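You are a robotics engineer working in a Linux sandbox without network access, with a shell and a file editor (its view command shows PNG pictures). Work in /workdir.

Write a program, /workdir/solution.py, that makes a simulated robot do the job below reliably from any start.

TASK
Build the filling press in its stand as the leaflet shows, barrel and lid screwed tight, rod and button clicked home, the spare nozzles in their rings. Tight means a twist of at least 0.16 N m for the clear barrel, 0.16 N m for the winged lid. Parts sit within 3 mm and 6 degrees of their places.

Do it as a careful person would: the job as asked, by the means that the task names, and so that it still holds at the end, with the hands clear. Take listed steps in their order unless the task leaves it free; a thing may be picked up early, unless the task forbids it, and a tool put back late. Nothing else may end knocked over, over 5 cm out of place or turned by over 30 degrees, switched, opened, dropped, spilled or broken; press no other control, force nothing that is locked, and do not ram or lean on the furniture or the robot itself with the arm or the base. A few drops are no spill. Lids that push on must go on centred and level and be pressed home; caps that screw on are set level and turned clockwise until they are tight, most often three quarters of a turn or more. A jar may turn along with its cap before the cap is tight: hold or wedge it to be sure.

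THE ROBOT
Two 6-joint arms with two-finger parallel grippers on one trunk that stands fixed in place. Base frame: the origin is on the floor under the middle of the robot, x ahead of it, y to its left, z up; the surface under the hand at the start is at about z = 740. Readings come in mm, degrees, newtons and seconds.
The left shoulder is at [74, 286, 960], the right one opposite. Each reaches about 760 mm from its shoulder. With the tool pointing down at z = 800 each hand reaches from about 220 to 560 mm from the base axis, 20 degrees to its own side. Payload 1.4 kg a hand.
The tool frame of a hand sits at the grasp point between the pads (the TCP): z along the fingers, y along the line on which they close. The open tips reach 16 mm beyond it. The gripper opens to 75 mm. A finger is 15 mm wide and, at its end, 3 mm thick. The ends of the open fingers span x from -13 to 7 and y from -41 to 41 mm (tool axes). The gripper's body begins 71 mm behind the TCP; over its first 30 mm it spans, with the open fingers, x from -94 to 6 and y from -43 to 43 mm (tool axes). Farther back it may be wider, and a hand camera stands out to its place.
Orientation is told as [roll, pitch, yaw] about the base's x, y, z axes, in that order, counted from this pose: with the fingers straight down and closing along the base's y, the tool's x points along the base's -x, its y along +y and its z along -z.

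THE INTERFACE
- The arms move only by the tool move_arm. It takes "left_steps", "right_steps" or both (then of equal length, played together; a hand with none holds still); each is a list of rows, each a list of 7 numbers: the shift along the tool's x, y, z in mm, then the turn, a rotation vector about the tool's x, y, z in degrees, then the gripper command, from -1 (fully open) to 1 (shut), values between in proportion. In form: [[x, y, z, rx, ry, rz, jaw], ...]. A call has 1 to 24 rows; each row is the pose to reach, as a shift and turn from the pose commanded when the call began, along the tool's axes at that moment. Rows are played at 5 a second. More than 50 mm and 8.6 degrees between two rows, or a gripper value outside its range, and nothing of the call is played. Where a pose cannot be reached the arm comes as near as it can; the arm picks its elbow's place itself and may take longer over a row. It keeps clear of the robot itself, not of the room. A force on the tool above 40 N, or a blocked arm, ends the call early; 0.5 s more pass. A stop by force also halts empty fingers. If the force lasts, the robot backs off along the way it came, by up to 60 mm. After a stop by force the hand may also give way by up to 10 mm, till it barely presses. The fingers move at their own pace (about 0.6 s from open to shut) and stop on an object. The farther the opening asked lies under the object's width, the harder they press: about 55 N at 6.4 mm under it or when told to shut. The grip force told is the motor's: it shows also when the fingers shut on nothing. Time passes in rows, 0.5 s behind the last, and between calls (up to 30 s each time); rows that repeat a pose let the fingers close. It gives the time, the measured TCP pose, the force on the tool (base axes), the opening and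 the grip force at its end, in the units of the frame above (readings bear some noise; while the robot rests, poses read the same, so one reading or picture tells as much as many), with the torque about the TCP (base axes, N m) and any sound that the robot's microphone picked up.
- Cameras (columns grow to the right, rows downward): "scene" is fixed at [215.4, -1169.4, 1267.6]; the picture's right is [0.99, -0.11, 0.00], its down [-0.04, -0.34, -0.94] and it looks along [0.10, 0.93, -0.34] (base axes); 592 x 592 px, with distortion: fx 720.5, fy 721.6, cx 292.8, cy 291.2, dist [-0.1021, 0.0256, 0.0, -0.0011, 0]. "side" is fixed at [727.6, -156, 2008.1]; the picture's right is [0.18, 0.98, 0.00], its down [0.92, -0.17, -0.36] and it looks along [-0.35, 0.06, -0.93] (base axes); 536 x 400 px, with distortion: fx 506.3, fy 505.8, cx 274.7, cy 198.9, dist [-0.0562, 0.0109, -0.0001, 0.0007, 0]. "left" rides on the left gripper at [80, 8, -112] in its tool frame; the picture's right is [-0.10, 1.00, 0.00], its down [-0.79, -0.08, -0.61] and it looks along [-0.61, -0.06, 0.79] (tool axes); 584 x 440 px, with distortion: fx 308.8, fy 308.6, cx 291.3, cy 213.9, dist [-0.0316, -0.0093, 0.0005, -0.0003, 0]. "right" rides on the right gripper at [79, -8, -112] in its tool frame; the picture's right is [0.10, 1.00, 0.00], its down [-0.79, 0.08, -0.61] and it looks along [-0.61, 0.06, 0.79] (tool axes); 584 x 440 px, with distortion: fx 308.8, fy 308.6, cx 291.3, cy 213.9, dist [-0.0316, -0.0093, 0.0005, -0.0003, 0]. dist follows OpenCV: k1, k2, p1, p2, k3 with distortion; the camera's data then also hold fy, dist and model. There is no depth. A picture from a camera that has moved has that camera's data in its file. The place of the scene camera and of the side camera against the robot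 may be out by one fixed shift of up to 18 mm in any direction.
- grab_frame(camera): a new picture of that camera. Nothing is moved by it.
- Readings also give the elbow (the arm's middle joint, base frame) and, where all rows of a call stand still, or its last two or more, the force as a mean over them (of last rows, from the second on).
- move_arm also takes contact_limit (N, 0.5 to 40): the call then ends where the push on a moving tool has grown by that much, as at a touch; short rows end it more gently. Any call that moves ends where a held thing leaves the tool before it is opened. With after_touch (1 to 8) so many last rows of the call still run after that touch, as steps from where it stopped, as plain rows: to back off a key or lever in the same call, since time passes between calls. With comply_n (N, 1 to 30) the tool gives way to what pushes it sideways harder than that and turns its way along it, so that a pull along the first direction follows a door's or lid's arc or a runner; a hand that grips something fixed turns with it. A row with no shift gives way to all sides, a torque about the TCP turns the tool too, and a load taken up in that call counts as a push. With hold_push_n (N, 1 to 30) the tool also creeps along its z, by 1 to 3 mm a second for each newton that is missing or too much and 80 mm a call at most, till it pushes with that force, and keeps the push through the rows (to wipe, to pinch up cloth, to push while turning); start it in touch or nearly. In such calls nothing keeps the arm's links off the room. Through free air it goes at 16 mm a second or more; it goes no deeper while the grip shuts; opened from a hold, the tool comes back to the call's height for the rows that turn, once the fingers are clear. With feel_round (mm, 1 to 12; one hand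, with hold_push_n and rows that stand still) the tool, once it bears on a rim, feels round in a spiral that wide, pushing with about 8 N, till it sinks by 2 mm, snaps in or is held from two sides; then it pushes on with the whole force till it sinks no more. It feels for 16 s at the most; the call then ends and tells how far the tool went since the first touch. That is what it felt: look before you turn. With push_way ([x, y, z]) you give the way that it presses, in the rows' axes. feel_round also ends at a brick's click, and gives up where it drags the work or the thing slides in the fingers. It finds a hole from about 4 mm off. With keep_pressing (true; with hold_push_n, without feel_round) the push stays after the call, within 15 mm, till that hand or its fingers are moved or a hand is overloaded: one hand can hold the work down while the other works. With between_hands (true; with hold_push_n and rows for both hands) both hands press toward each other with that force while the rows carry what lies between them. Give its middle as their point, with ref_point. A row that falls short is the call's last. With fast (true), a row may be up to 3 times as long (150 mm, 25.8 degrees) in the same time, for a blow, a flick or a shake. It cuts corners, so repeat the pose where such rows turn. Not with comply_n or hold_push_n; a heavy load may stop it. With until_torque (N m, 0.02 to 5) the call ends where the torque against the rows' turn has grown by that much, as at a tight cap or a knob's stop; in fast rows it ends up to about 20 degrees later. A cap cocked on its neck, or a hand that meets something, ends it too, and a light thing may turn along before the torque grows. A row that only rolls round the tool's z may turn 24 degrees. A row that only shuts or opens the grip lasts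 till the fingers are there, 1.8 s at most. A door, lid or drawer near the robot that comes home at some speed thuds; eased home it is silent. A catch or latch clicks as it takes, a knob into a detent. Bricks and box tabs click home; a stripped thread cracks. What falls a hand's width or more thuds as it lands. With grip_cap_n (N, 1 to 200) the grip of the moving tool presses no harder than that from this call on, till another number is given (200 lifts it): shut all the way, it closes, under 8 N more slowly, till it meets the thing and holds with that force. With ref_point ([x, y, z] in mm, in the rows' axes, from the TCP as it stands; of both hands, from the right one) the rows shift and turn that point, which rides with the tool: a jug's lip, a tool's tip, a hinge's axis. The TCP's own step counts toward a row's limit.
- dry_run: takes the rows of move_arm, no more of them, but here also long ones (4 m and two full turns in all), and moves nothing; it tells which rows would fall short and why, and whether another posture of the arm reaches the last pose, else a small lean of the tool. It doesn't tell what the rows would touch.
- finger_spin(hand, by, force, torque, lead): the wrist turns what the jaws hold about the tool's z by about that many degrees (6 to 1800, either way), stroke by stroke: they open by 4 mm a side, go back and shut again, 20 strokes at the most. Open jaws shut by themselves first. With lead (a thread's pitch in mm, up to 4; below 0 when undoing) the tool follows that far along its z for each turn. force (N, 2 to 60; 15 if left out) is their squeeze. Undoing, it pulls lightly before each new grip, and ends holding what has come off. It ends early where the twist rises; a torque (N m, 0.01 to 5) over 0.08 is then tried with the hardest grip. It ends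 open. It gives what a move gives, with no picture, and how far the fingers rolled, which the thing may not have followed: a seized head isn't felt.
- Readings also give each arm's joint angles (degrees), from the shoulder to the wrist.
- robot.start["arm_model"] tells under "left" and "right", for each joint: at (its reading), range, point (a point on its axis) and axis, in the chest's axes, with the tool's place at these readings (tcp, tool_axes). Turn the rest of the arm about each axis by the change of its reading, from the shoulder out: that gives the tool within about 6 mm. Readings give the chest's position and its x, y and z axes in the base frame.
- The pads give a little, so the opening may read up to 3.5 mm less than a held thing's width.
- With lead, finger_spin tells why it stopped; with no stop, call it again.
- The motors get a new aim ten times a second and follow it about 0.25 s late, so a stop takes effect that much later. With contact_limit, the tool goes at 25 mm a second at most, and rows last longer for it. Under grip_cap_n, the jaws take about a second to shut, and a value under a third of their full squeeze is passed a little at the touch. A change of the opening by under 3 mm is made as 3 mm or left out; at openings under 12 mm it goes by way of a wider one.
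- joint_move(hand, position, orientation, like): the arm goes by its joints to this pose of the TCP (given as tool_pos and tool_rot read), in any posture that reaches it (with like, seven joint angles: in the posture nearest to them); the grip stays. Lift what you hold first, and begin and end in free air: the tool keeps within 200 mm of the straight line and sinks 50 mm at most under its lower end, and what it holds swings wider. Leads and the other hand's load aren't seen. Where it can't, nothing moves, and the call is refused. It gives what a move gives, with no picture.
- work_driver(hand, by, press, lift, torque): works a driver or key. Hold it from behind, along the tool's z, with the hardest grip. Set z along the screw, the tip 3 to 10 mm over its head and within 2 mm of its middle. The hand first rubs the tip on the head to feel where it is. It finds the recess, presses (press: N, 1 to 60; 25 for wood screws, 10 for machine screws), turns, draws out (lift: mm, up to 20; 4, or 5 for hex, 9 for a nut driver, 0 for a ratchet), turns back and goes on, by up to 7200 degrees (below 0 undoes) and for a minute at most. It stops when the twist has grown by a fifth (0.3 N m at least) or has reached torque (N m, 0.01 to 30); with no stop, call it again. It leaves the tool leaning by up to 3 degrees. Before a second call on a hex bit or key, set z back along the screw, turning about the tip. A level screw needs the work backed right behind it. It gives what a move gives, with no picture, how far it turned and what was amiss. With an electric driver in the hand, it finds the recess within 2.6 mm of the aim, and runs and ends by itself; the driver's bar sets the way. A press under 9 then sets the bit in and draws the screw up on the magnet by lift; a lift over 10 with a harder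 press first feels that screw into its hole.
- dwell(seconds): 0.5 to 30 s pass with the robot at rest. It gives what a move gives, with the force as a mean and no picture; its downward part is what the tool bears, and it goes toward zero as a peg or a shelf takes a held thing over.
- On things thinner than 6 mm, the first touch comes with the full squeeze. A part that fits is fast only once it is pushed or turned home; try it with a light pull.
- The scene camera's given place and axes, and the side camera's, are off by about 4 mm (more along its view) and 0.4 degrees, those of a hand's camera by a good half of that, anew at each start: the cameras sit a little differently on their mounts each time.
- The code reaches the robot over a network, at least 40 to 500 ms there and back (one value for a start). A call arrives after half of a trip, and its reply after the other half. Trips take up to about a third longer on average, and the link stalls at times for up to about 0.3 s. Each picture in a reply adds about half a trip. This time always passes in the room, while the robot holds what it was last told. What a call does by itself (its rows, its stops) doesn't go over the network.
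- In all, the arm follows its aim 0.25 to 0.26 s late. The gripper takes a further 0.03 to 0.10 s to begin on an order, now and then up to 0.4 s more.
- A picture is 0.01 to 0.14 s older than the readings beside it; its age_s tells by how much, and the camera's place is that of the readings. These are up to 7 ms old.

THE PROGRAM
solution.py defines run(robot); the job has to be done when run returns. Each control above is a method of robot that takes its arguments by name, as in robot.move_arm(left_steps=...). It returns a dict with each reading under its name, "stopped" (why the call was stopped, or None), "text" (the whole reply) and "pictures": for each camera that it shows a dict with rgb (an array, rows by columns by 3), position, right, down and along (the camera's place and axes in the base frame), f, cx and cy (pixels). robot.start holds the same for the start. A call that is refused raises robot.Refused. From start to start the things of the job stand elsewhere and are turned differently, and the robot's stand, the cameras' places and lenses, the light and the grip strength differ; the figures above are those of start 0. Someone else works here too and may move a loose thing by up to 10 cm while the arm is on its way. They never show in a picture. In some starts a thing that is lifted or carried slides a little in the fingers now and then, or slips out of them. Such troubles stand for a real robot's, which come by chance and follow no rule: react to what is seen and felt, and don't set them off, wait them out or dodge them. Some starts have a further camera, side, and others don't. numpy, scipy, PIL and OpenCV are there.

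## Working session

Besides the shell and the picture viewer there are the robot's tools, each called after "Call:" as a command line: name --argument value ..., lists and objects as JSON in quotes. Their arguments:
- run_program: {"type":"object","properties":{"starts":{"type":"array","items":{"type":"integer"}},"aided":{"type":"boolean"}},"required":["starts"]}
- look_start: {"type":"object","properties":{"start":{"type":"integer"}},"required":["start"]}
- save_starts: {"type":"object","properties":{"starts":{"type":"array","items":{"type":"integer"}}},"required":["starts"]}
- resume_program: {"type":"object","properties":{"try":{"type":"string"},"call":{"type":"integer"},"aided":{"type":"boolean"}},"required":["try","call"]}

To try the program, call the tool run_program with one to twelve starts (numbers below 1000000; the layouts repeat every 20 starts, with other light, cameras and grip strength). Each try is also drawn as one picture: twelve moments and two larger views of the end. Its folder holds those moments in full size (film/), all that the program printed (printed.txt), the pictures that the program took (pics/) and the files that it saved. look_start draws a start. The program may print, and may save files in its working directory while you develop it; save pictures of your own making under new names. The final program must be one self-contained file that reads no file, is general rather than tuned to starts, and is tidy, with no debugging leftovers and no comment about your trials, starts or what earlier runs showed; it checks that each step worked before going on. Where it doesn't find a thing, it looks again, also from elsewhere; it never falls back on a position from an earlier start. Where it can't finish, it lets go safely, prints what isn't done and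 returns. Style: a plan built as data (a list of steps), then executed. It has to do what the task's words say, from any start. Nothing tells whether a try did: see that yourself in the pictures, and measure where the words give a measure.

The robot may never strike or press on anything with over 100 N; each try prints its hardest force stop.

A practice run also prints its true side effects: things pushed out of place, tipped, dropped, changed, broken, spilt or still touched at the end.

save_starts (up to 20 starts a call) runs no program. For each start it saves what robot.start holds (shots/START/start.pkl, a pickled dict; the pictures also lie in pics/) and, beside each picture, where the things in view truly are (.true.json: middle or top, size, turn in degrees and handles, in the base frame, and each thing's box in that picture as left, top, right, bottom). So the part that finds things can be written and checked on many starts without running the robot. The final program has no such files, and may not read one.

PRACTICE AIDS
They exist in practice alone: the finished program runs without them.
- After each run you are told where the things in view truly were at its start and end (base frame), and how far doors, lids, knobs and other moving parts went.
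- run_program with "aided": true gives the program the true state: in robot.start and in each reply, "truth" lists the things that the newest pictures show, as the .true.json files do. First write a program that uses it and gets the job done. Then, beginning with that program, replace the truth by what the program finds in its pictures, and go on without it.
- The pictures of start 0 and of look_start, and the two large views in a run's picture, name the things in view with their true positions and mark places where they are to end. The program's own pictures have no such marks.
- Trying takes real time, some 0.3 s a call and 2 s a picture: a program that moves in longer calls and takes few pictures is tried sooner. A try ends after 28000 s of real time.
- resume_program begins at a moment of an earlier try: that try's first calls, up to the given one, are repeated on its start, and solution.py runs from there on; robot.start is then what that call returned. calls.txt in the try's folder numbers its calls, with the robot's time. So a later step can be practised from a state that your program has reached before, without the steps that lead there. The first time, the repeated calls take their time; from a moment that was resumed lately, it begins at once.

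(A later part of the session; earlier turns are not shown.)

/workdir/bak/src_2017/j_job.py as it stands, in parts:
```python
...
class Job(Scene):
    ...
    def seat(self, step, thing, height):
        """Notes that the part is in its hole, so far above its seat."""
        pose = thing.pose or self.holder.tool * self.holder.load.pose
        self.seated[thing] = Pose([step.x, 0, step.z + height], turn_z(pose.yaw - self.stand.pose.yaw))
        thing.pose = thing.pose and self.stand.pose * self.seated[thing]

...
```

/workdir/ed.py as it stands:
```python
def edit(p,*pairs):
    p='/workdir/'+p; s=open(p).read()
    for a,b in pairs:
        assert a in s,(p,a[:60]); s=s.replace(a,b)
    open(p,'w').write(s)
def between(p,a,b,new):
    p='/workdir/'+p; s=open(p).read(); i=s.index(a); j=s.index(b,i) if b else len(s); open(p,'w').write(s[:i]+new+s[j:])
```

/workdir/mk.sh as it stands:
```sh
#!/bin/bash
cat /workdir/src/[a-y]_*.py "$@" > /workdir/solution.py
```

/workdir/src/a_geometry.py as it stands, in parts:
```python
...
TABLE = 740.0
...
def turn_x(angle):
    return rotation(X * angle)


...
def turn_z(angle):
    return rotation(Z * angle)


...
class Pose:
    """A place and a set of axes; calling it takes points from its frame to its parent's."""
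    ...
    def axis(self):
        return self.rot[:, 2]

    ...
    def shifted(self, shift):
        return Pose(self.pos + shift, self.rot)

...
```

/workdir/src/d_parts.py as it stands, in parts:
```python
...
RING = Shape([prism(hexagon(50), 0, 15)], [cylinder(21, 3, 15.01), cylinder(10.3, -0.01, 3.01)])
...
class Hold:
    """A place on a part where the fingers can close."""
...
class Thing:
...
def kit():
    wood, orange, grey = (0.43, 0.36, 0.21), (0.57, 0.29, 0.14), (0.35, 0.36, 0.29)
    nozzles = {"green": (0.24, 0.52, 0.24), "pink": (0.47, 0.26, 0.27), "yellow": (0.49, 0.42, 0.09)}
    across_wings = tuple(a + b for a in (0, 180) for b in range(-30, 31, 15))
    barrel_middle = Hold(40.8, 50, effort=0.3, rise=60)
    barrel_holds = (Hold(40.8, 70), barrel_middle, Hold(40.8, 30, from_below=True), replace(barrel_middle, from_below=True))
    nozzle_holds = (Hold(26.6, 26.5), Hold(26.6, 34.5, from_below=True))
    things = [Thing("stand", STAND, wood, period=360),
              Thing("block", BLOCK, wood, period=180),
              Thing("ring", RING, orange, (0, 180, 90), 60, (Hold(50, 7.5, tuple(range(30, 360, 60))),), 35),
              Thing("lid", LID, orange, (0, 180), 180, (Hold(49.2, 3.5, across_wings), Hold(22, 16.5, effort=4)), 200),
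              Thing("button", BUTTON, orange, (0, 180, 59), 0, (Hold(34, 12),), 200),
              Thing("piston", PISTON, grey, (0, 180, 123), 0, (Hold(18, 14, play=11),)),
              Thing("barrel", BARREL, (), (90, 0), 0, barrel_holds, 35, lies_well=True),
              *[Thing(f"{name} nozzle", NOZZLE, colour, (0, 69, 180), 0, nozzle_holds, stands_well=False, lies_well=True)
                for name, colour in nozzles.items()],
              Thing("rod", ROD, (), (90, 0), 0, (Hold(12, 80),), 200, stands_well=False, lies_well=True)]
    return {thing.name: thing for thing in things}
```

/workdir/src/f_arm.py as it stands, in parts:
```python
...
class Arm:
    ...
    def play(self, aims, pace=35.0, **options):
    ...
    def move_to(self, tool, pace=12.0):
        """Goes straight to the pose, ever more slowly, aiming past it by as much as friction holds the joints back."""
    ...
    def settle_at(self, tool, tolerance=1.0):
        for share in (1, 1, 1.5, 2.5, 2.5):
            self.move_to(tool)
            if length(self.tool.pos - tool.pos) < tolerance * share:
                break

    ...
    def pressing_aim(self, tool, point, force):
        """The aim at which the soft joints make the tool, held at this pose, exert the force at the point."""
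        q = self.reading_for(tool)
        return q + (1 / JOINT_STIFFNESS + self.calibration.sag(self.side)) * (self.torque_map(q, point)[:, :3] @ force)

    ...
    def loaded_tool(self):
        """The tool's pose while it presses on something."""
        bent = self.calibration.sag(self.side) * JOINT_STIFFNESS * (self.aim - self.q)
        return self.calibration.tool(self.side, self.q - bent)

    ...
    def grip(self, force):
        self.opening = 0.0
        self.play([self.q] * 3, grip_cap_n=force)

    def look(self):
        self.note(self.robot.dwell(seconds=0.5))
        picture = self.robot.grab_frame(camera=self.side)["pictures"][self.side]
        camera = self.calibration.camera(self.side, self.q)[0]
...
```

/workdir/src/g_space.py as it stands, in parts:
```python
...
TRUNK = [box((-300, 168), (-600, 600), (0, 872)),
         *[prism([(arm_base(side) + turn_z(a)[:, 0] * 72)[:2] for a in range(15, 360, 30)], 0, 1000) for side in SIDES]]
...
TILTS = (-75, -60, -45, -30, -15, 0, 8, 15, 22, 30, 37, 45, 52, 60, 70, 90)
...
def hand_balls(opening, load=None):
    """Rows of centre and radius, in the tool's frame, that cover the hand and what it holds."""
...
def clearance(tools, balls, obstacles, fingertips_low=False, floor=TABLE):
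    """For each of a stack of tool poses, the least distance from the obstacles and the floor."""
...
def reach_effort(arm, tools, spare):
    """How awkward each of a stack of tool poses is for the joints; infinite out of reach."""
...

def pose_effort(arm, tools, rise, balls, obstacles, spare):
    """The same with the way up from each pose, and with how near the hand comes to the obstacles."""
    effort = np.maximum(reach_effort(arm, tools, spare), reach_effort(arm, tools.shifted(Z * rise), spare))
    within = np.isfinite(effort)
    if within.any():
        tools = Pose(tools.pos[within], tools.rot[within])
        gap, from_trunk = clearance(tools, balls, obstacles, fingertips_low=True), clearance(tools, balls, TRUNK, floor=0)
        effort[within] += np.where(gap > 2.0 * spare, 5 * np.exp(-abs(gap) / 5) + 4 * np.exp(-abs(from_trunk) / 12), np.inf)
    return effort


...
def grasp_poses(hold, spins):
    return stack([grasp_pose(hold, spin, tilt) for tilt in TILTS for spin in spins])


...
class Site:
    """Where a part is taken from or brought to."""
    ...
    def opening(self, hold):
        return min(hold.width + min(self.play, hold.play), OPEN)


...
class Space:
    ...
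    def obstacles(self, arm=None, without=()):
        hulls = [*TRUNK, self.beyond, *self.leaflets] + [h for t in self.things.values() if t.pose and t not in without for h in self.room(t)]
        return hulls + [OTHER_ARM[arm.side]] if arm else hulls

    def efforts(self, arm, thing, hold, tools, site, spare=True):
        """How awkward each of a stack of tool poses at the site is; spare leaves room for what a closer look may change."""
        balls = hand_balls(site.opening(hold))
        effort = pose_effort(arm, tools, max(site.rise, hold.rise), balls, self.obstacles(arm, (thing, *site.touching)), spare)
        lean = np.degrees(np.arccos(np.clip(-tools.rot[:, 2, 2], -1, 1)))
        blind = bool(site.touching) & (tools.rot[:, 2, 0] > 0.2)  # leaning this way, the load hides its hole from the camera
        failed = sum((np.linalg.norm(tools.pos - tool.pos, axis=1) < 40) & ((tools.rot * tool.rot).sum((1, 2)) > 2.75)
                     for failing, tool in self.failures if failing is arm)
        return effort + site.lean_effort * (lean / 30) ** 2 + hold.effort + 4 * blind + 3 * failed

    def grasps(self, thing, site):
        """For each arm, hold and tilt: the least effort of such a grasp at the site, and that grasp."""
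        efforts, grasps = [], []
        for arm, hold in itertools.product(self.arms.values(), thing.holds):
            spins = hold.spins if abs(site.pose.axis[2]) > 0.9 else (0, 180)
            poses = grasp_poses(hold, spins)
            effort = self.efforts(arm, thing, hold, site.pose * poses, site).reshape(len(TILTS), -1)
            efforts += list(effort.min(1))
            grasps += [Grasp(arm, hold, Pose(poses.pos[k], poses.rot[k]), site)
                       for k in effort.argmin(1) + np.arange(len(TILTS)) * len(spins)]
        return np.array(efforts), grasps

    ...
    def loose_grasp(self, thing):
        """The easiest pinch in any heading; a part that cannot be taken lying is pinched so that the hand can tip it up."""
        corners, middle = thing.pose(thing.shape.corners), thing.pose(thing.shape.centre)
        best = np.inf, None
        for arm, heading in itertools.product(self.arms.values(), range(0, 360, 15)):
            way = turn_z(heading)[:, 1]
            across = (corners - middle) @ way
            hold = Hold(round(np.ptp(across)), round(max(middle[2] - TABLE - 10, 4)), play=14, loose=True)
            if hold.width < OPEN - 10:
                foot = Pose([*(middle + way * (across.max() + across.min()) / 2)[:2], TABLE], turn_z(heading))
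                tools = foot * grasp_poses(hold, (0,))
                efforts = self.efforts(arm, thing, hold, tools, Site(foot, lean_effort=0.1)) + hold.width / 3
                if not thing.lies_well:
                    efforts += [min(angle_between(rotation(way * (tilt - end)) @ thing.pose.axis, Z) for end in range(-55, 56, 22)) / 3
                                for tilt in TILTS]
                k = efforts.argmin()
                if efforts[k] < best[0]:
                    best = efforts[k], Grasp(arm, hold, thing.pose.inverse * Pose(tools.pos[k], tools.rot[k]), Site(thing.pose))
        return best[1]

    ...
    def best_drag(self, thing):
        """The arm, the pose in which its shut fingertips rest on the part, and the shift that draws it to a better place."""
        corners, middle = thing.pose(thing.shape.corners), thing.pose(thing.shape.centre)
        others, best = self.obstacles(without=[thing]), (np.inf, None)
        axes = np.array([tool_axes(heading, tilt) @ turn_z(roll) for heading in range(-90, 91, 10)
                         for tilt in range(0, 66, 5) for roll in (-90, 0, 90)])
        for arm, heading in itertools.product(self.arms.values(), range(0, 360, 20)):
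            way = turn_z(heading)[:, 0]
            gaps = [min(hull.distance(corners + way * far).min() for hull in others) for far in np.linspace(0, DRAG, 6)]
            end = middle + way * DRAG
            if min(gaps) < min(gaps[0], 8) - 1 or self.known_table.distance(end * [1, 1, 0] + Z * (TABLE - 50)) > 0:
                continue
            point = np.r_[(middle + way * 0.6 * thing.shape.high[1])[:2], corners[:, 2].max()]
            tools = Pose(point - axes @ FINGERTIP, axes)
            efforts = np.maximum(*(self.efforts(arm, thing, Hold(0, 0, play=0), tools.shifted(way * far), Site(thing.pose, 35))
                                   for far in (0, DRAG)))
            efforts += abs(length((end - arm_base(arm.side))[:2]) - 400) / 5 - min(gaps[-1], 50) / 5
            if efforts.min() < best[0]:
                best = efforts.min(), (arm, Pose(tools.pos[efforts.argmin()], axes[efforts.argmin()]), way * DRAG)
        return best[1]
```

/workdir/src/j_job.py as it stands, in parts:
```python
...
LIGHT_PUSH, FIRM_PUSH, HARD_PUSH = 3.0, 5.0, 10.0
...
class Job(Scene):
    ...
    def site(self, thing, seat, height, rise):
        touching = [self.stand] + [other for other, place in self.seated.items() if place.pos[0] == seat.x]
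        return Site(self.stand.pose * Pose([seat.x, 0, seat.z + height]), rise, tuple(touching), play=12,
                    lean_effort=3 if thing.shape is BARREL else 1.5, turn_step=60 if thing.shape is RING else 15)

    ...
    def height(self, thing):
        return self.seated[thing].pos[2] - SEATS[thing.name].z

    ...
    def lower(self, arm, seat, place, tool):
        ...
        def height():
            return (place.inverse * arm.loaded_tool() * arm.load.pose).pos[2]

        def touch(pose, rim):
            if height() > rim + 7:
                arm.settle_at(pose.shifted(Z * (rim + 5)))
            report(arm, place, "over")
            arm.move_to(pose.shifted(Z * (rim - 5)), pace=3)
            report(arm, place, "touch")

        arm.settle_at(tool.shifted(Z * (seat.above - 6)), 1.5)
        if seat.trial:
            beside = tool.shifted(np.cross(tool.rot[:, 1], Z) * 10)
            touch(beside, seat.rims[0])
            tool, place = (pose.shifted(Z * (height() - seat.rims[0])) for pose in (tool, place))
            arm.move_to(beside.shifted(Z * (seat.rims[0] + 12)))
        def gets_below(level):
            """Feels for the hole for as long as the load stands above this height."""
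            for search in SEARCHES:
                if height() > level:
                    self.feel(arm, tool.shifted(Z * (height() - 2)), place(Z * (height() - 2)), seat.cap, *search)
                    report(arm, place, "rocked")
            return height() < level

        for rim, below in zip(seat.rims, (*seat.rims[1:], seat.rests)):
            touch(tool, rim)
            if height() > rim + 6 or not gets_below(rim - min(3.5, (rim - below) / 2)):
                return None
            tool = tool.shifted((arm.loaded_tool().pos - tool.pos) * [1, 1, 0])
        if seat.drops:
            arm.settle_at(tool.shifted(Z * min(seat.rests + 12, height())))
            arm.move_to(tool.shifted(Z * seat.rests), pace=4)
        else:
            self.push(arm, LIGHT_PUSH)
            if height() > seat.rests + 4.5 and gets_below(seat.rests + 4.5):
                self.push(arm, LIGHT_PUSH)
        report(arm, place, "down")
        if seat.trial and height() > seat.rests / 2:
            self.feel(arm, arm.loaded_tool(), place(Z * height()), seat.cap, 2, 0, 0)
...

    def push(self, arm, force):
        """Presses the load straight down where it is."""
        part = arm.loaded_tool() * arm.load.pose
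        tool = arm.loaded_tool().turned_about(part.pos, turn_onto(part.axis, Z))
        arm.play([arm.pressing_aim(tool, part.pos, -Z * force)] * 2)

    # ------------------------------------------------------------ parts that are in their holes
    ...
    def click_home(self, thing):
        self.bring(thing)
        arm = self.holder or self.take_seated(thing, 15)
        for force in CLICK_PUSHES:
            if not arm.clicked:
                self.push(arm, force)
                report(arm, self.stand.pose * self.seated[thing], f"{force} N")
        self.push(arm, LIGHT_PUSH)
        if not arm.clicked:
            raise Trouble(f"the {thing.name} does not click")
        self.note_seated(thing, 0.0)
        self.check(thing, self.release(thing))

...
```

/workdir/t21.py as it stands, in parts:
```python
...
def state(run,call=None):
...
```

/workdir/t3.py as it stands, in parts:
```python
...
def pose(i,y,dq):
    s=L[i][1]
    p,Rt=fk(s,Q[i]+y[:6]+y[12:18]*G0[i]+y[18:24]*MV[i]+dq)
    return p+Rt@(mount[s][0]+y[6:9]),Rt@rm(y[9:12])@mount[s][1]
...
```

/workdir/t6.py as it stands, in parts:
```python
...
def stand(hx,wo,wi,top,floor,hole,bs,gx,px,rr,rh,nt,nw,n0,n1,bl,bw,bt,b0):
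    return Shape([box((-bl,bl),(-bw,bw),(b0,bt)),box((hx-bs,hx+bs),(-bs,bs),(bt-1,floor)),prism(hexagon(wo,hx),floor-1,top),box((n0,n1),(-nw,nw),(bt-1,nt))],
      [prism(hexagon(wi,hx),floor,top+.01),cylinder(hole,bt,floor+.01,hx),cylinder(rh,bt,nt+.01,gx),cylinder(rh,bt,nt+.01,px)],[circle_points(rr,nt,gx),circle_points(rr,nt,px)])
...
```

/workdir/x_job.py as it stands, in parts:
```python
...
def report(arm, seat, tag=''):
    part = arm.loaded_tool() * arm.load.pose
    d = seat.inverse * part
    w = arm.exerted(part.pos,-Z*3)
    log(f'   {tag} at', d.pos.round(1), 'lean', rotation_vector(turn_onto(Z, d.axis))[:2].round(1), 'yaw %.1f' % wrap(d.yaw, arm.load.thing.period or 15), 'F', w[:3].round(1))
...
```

```bash
cd /workdir && python3 - <<'EOF'
from ed import *
edit('src/f_arm.py',('''        self.opening = 0.0
        self.play([self.q] * 3, grip_cap_n=force)
''','''        self.opening = 0.0
        for _ in range(3):
            self.play([self.q] * 3, grip_cap_n=force)
            if self.reply[f"{self.side}_grip_force"] > 12:
                break
'''))
edit('src/j_job.py',('''    def push(self, arm, force):
        """Presses the load straight down where it is."""
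''','''    def push(self, arm, *forces):
        """Presses the load straight down where it is, with one force after the other."""
'''),('''        arm.play([arm.pressing_aim(tool, part.pos, -Z * force)] * 2)
''','''        arm.play([arm.pressing_aim(tool, part.pos, -Z * force) for force in np.repeat(forces, 2)])
'''),('''                self.push(arm, force)
                report(arm, self.stand.pose * self.seated[thing], f"{force} N")
        self.push(arm, LIGHT_PUSH)
''','''                self.push(arm, force, force, LIGHT_PUSH)  # a call that ended on the full push would count as blocked
                report(arm, self.stand.pose * self.seated[thing], f"{force} N")
'''),('''            if height() > rim + 7:
                arm.settle_at(pose.shifted(Z * (rim + 5)))
            report(arm, place, "over")
''','''            arm.settle_at(pose.shifted(Z * (rim + 5)))
            report(arm, place, "over")
'''),('''            arm.move_to(beside.shifted(Z * (seat.rims[0] + 12)))
        def gets_below(level):
''','''            arm.move_to(beside.shifted(Z * (seat.rims[0] + 12)))

        def gets_below(level):
'''),('''            touch(tool, rim)
            if height() > rim + 6 or not gets_below(rim - min(3.5, (rim - below) / 2)):
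                return None
            tool = tool.shifted((arm.loaded_tool().pos - tool.pos) * [1, 1, 0])
        if seat.drops:
''','''            level = rim - min(3.5, (rim - below) / 2)
            if height() > level:
                touch(tool, rim)
            if height() > rim + 6 or not gets_below(level):
                return None
        if seat.rims:
            tool = tool.shifted((arm.loaded_tool().pos - tool.pos) * [1, 1, 0])
        if seat.drops:
'''))
edit('src/d_parts.py',('''              Thing("ring", RING, orange, (0, 180, 90), 60, (Hold(50, 7.5, tuple(range(30, 360, 60))),), 35),
''','''              Thing("ring", RING, orange, (0, 180, 90), 60, ring_holds, 35),
'''),('''    barrel_middle =''','''    ring_holds = (Hold(50, 7.5, tuple(range(30, 360, 60))), Hold(57.5, 7.5, (0, 180), effort=6))
    barrel_middle ='''))
edit('src/g_space.py',('''            spins = hold.spins if abs(site.pose.axis[2]) > 0.9 else (0, 180)
            poses = grasp_poses(hold, spins)
            effort = self.efforts(arm, thing, hold, site.pose * poses, site).reshape(len(TILTS), -1)
            efforts += list(effort.min(1))
''','''            spins = hold.spins if abs(site.pose.axis[2]) > 0.9 else (0, 180)
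            poses = grasp_poses(hold, spins)
            effort = self.efforts(arm, thing, hold, site.pose * poses, site).reshape(len(TILTS), -1)
            efforts += list(effort.min(1) + (0 if spins[0] in hold.spins else np.inf))
'''))
EOF
ls -d runs/*start2 runs/*start4; cat t29.py; cat surv.py | head -20; cat dev.py | head
```

```text
runs/002_start4
runs/012_start2
runs/012_start4
runs/034_start2
runs/034_start4
runs/037_start4
from t21 import *
import time
for run,n in (('034_start2','yellow nozzle'),('035_start14','green nozzle'),('034_start4','ring'),('035_start12','yellow nozzle'),('034_start9','green nozzle')):
    j=state(run); t=j.things[n]; t0=time.time()
    c=j.space.next_carry(t,j.entry(t,SEATS[n])); g=j.space.loose_grasp(t); d=j.space.best_drag(t)
    desc=lambda g:g and (g.arm.side,g.hold.width,round(bearing(-(g.site.pose*g.pose).rot[:,0])),round(angle_between((g.site.pose*g.pose).axis,-Z)))
    print(run,n,'carry',c and desc(c[0]),'loose',desc(g),'drag',d and (d[0].side,d[1].pos,round(angle_between(d[1].axis,-Z)),d[1].rot[2,1].round(1),d[2]),round(time.time()-t0,1))
    if g:
        h=g.pose.inverse; g.arm.load=Load(t,g.hold,h,h); t.pose=None; t0=time.time(); r=j.space.letting_down(g.arm); print('   ',r.pos,angle_between(r.axis,-Z),angle_between((r*h).axis,Z),round(time.time()-t0,1))
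from dev import *
import json,time
NAMES={'press stand':'stand','drying block':'block','nozzle ring':'ring','clear barrel':'barrel','plunger rod':'rod','winged lid':'lid','thumb button':'button','piston':'piston','green nozzle':'green nozzle','pink nozzle':'pink nozzle','yellow nozzle':'yellow nozzle'}
def rawsurvey(d):
    if os.path.exists(d+'/log.pkl'):
        start,log=pickle.load(open(d+'/log.pkl','rb')); T={}
        for r in [start]+[g for *_,g in log]:
            for t in r.get('truth',[]): T[NAMES.get(t['name'],t['name'])]=t
        R=[(s,inverse(s,read_pose(o,s)),g['pictures'][s]) for s,aim,o1,o,g in log]
    else: R,start,T=pickle.load(open(d+'/survey.pkl','rb'))
    if not T:
        for f in glob.glob(f"shots/{int(d.split('start')[1])%20}/pics/*.true.json"):
            j=json.load(open(f)); j=j.get('things',j) if isinstance(j,dict) else j
            for t in j: T[NAMES.get(t['name'],t['name'])]=t
    cal=Calibration(start)
    return cal,[View(p,s,q,cal.camera(s,q)[0],gripper_shapes(cal.tool(s,q),75)) for s,q,p in R],T
def loadsurvey(d):
    cal,V,T=rawsurvey(d); f=d+'/cal2.pkl'
    if os.path.exists(f):
        cal.values,cal.information,cams,pts=pickle.load(open(f,'rb')); cal.prior=cal.values
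import glob,pickle,os,sys
_src=''.join(open(f).read() for f in sorted(glob.glob('/workdir/src/[a-y]_*.py')))
exec(compile(_src,'sol','exec'))
from montage import montage
np.set_printoptions(linewidth=200,suppress=True,precision=2)
def overlay(view,items,scale=3,pad=25,flip=True,gamma=0.7,crop=True):
    pts=[view.project(p(shown_edges(s,p,view,[i for i in items if i[0] is not s or i[1] is not p])[:,:3])) for s,p in items]
    a=np.concatenate(pts) if crop else np.zeros((0,2))
    if len(a): lo=np.maximum(a.min(0)-pad,0).astype(int); hi=np.minimum(a.max(0)+pad,view.size).astype(int)
    else: lo=np.zeros(2,int); hi=view.size
```

```bash
cd /workdir && grep -n "find\|TROUBLE\|take" runs/034_start2/log.txt | cut -c1-200 | tail -22; python3 t29.py; python3 t21.py 034_start2 yellow_nozzle
```

```text
3:75   find block [0.81 0.64 0.59] (array([276.19,  39.59, 756.  ]), 1) ([273.0, 35.0, 756.0], [740.0, 772.0], -84.0, 0)
4:75   find ring [0.89 0.67 0.46] (array([ 388.44, -233.61,  747.5 ]), 0) ([382.0, -239.0, 747.0], [740.0, 755.0], 82.0, 0)
5:75   find lid [0.82 0.41 0.  ] (array([ 240.57, -317.01,  751.5 ]), 0) ([233.0, -320.0, 751.0], [740.0, 763.0], -61.0, 0)
6:75   find button [0.88 0.64 0.59] (array([582.17, -77.93, 751.5 ]), 0) ([577.0, -86.0, 752.0], [740.0, 765.0], -132.0, 0)
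7:75   find piston [0.81 0.66 0.47] (array([440.64,  75.93, 751.35]), 0) ([437.0, 70.0, 751.0], [740.0, 763.0], -75.0, 0)
8:75   find barrel [0.76 0.57 0.51] (array([ 362.56, -113.43,  760.55]), 91) ([357.0, -118.0, 760.0], [740.0, 781.0], 148.0, 90)
9:75   find green nozzle [0.9  0.33 0.  ] (array([349.42, 180.66, 759.  ]), 0) ([347.0, 175.0, 759.0], [740.0, 778.0], -47.0, 0)
10:75   find pink nozzle [0.91 0.39 0.  ] (array([350.38,  45.63, 759.  ]), 0) ([347.0, 40.0, 759.0], [740.0, 778.0], 14.0, 0)
11:75   find yellow nozzle [0.73 0.47 0.43] (array([217.8 ,  90.76, 750.87]), 69) ([215.0, 86.0, 750.0], [726.0, 775.0], 124.0, 69)
12:75   find rod [0.86 0.75 0.65] (array([284.22, -26.33, 797.04]), 1) ([279.0, -31.0, 798.0], [744.0, 852.0], -84.0, 0)
14:75 take green nozzle right tilt 22 26.5 False [348.83 180.62 740.  ] to goal
25:99 take pink nozzle right tilt 8 26.5 False [349.81  45.59 740.  ] to goal
36:123 take ring right tilt 8 7.5 False [ 388.39 -232.92  740.  ] to goal
49:149 TROUBLE the yellow nozzle lies where no hand can take it
50:153 TROUBLE the yellow nozzle lies where no hand can take it
51:157 TROUBLE the yellow nozzle lies where no hand can take it
52:161 TROUBLE the yellow nozzle lies where no hand can take it
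66:    destination = goal if self.holder else self.take(thing, goal)
68:  File "solution.py", line 1587, in take
69:    raise Trouble(f"the {thing.name} lies where no hand can take it")
70:<run_path>.Trouble: the yellow nozzle lies where no hand can take it
85:    log("TROUBLE", trouble)
034_start2 yellow nozzle carry None loose None drag None 0.4
035_start14 green nozzle carry None loose ('left', 41, 75, 0) drag ('left', array([524.03, 189.86, 785.38]), 5, np.float64(0.0), array([-75.18,  27.36,   0.  ])) 0.6
    [427.14 201.71 761.  ] 0.0 69.0 0.2
034_start4 ring carry None loose None drag ('right', array([727.76, -96.94, 765.61]), 45, np.float64(0.7), array([-61.28, -51.42,   0.  ])) 0.3
035_start12 yellow nozzle carry ('left', 26.6, -81, 0) loose ('left', 27, -75, 15) drag ('right', array([227.26, 287.34, 790.13]), 40, np.float64(0.0), array([ 13.89, -78.78,   0.  ])) 0.7
    [397.85 299.99 763.74] 34.999999999999986 50.0 0.3
034_start9 green nozzle carry ('left', 26.6, 30, 15) loose ('left', 26, -75, 30) drag None 0.4
    [274.99 -47.5  761.25] 34.999999999999986 65.0 0.3
yellow nozzle [216.55  90.72 750.87] 69
  left 26.5 spare True play 20 reach 17 best gap -14.3 tilt -75 spin 180
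  left 26.5 spare True play 10 reach 17 best gap -14.3 tilt -75 spin 180
  left 26.5 spare False play 20 reach 17 best gap -14.3 tilt -75 spin 180
  left 26.5 spare False play 10 reach 17 best gap -14.3 tilt -75 spin 180
  left 34.5 spare True play 20 reach 5 best gap -4.0 tilt 90 spin 0
  left 34.5 spare True play 10 reach 5 best gap -4.0 tilt 90 spin 0
  left 34.5 spare False play 20 reach 5 best gap -4.0 tilt 90 spin 0
  left 34.5 spare False play 10 reach 5 best gap -4.0 tilt 90 spin 0
  right 26.5 spare True play 20 reach 16 best gap -14.3 tilt -75 spin 180
  right 26.5 spare True play 10 reach 16 best gap -14.3 tilt -75 spin 180
  right 26.5 spare False play 20 reach 16 best gap -14.3 tilt -75 spin 180
  right 26.5 spare False play 10 reach 16 best gap -14.3 tilt -75 spin 180
  right 34.5 spare True play 20 reach 1 best gap -4.0 tilt 90 spin 0
  right 34.5 spare True play 10 reach 1 best gap -4.0 tilt 90 spin 0
  right 34.5 spare False play 20 reach 1 best gap -4.0 tilt 90 spin 0
  right 34.5 spare False play 10 reach 1 best gap -4.0 tilt 90 spin 0
```

View /workdir/runs/034_start2/film.png

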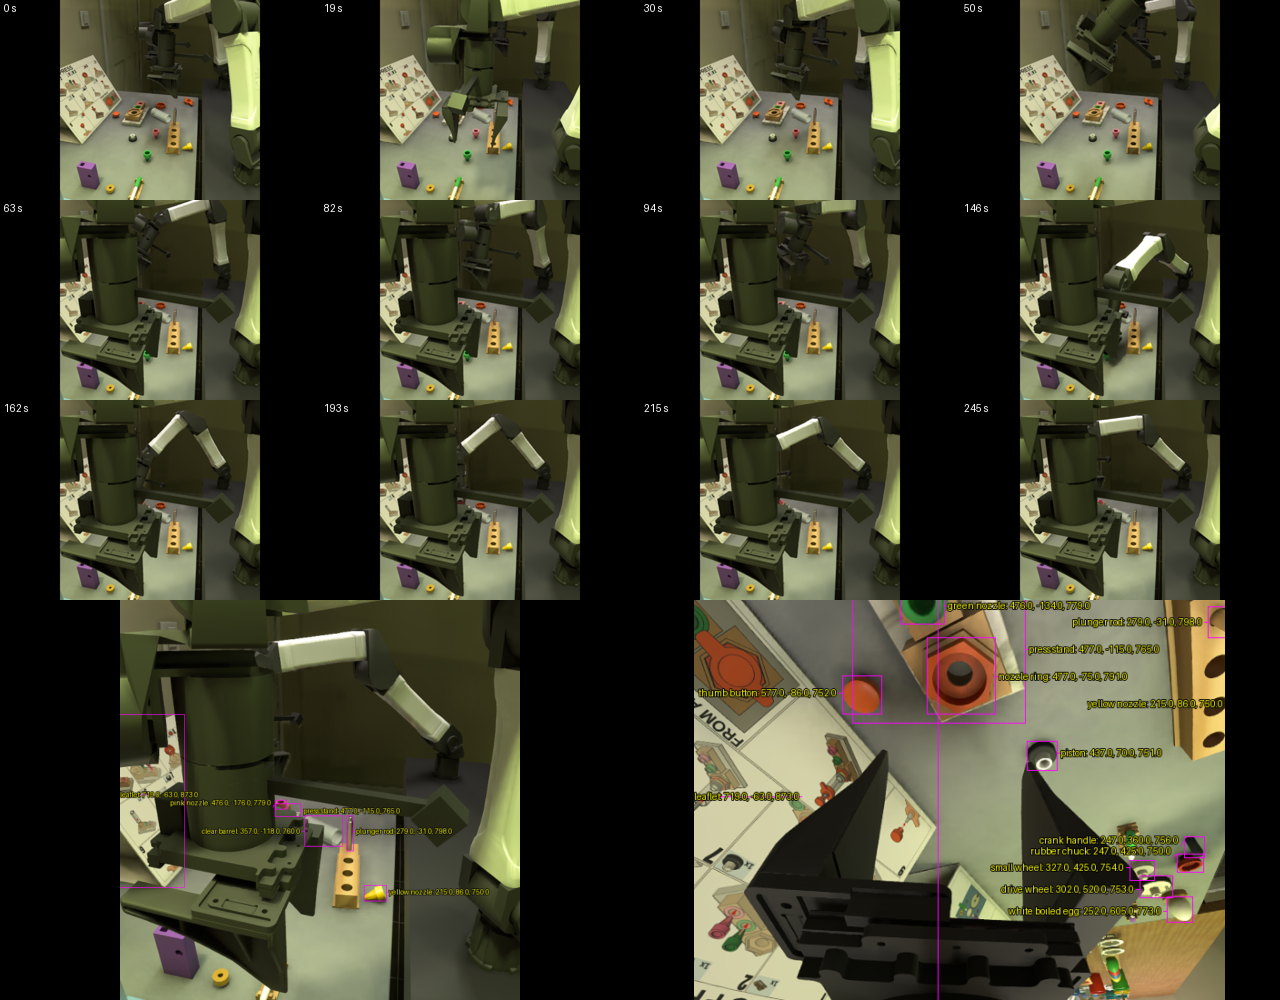

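```bash
cd /workdir && cat > t31.py <<'EOF'
from t21 import *
j=state('034_start2'); thing=j.things['yellow nozzle']; self=j.space
print(thing.pose.axis, thing.pose(thing.shape.centre))
corners, middle = thing.pose(thing.shape.corners), thing.pose(thing.shape.centre)
out=[]
for arm, heading,bank in itertools.product(self.arms.values(), range(0, 360, 15),(-30,-20,-10,0,10,20,30)):
    way = turn_z(heading)[:, 1]
    across = (corners - middle) @ way
    hold = Hold(round(np.ptp(across)), round(max(middle[2] - TABLE - 10, 4)), play=14, loose=True)
    foot = Pose([*(middle + way * (across.max() + across.min()) / 2)[:2], TABLE+abs(np.sin(np.radians(bank)))*(hold.width/2+7)], turn_z(heading)@turn_x(bank))
    tools = foot * grasp_poses(hold, (0,))
    r=np.maximum(reach_effort(arm,tools,True),reach_effort(arm,tools.shifted(Z*50),True))
    gap=clearance(tools,hand_balls(hold.width+14),self.obstacles(arm,(thing,)),True)
    tr=clearance(tools,hand_balls(hold.width+14),TRUNK,floor=0)
    for k in np.nonzero(np.isfinite(r))[0]: out.append((round(gap[k],1),round(tr[k],1),arm.side,heading,bank,TILTS[k],hold.width,round(r[k],1)))
for o in sorted(out)[::-1][:25]: print(o)
print([o for o in sorted(out)[::-1] if o[4]==0][:5])
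print([o for o in sorted(out)[::-1] if abs(o[4])==10][:5])
EOF
python3 t31.py | sed 's/np.float64//g'
```

```text
[-0.9  -0.24  0.36] [216.55  90.72 750.87]
((6.6), (6.6), 'right', 165, -10, 37, 33, (2.1))
((4.6), (11.3), 'left', 195, -20, 30, 27, (7.7))
((4.4), (8.9), 'right', 150, -10, 45, 38, (1.4))
((1.1), (1.1), 'right', 165, -20, 37, 33, (3.5))
((0.7), (0.7), 'left', 195, -30, 22, 27, (1.9))
((0.2), (1.3), 'left', 210, -20, 22, 30, (1.0))
((0.1), (17.2), 'left', 195, -30, 30, 27, (5.1))
((-0.3), (4.2), 'right', 165, 10, 30, 33, (1.9))
((-0.5), (-0.5), 'left', 15, -20, -30, 27, (0.5))
((-0.9), (21.8), 'right', 150, -10, 52, 38, (1.9))
((-1.0), (12.5), 'right', 165, 0, 37, 33, (1.9))
((-1.0), (-0.4), 'left', 240, -10, 22, 38, (0.6))
((-1.1), (-1.1), 'left', 210, -30, 15, 30, (1.0))
((-1.2), (5.4), 'left', 225, -10, 30, 33, (0.9))
((-1.2), (4.7), 'left', 210, -10, 30, 30, (1.4))
((-1.2), (4.4), 'right', 150, 10, 30, 38, (1.0))
((-1.3), (5.8), 'left', 210, 0, 37, 30, (9.8))
((-1.3), (5.5), 'right', 150, 0, 37, 38, (1.1))
((-1.3), (-0.6), 'left', 225, 0, 37, 33, (1.3))
((-1.6), (12.4), 'left', 210, -30, 22, 30, (1.3))
((-1.6), (-1.6), 'right', 150, -20, 45, 38, (1.5))
((-1.7), (1.8), 'left', 240, -20, 8, 38, (0.4))
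((-1.8), (-1.8), 'right', 165, 0, 30, 33, (1.3))
((-2.0), (-2.0), 'left', 225, -20, 15, 33, (0.6))
((-2.1), (8.5), 'left', 240, -10, 30, 38, (0.8))
[((-1.0), (12.5), 'right', 165, 0, 37, 33, (1.9)), ((-1.3), (5.8), 'left', 210, 0, 37, 30, (9.8)), ((-1.3), (5.5), 'right', 150, 0, 37, 38, (1.1)), ((-1.3), (-0.6), 'left', 225, 0, 37, 33, (1.3)), ((-1.8), (-1.8), 'right', 165, 0, 30, 33, (1.3))]
[((6.6), (6.6), 'right', 165, -10, 37, 33, (2.1)), ((4.4), (8.9), 'right', 150, -10, 45, 38, (1.4)), ((-0.3), (4.2), 'right', 165, 10, 30, 33, (1.9)), ((-0.9), (21.8), 'right', 150, -10, 52, 38, (1.9)), ((-1.0), (-0.4), 'left', 240, -10, 22, 38, (0.6))]
```

```bash
cd /workdir && python3 - <<'EOF'
from ed import *
edit('src/g_space.py',('''        for arm, heading in itertools.product(self.arms.values(), range(0, 360, 15)):
            way = turn_z(heading)[:, 1]
''','''        for arm, heading, bank in itertools.product(self.arms.values(), range(0, 360, 15), (0, -10, 10, -20, 20)):
            way = turn_z(heading)[:, 1]
'''),('''                foot = Pose([*(middle + way * (across.max() + across.min()) / 2)[:2], TABLE], turn_z(heading))
                tools = foot * grasp_poses(hold, (0,))
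                efforts = self.efforts(arm, thing, hold, tools, Site(foot, lean_effort=0.1)) + hold.width / 3
''','''                raised = TABLE + abs(np.radians(bank)) * (hold.width + hold.play) / 2
                foot = Pose([*(middle + way * (across.max() + across.min()) / 2)[:2], raised], turn_z(heading) @ turn_x(bank))
                tools = foot * grasp_poses(hold, (0,))
                efforts = self.efforts(arm, thing, hold, tools, Site(foot, lean_effort=0.1)) + (hold.width + abs(bank)) / 3
'''),('''for heading in range(-90, 91, 10)
''','''for heading in range(0, 360, 10)
'''),('''        effort[within] += np.where(gap > 2.0 * spare, 5 * np.exp(-abs(gap) / 5) + 4 * np.exp(-abs(from_trunk) / 12), np.inf)
''','''        effort[within] += np.where(gap > least_gap, 5 * np.exp(-gap.clip(least_gap) / 5) + 4 * np.exp(-abs(from_trunk) / 12), np.inf)
'''),('''def pose_effort(arm, tools, rise, balls, obstacles, spare):''','''def pose_effort(arm, tools, rise, balls, obstacles, spare, least_gap):'''),
('''        balls = hand_balls(site.opening(hold))
        effort = pose_effort(arm, tools, max(site.rise, hold.rise), balls, self.obstacles(arm, (thing, *site.touching)), spare)
''','''        balls, obstacles = hand_balls(site.opening(hold)), self.obstacles(arm, (thing, *site.touching))
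        effort = pose_effort(arm, tools, max(site.rise, hold.rise), balls, obstacles, spare, -1.5 if hold.loose else 2.0 * spare)
'''))
EOF
sed -i "s/('034_start9','green nozzle'))/('034_start9','green nozzle'),('037_start4','ring'))/; s/j=state(run); t/j=state(run,197 if run=='037_start4' else None); t/" t29.py; python3 t29.py
```

```text
034_start2 yellow nozzle carry None loose ('right', 33, 172, 38) drag ('right', array([220.3 ,  83.87, 784.44]), 20, np.float64(0.3), array([-13.89, -78.78,   0.  ])) 0.8
    [368.75 149.63 767.58] 29.999999999999993 70.61478768505484 0.3
035_start14 green nozzle carry None loose ('left', 41, 75, 0) drag ('left', array([524.03, 189.86, 785.38]), 5, np.float64(0.0), array([-75.18,  27.36,   0.  ])) 0.8
    [427.14 201.71 761.  ] 0.0 69.0 0.2
034_start4 ring carry None loose None drag ('right', array([727.76, -96.94, 765.61]), 45, np.float64(0.7), array([-61.28, -51.42,   0.  ])) 0.9
035_start12 yellow nozzle carry ('left', 26.6, -81, 0) loose ('left', 27, -75, 15) drag ('right', array([227.26, 287.34, 790.13]), 40, np.float64(0.0), array([ 13.89, -78.78,   0.  ])) 1.1
    [397.85 299.99 763.74] 34.999999999999986 50.0 0.3
034_start9 green nozzle carry ('left', 26.6, 30, 15) loose ('left', 26, -75, 30) drag None 0.6
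    [274.99 -47.5  761.25] 34.999999999999986 65.0 0.3
037_start4 ring carry ('left', 57.5, -148, 45) loose ('right', 58, 30, 37) drag ('left', array([421.35,  -0.52, 804.94]), 5, np.float64(0.1), array([-61.28,  51.42,   0.  ])) 2.4
    [495.79 -47.57 761.98] 39.99999999999999 13.205808270620716 0.1
```

```bash
cd /workdir && ./mk.sh x_job.py && python3 -c "import solution"
```

```text
(no output)
```

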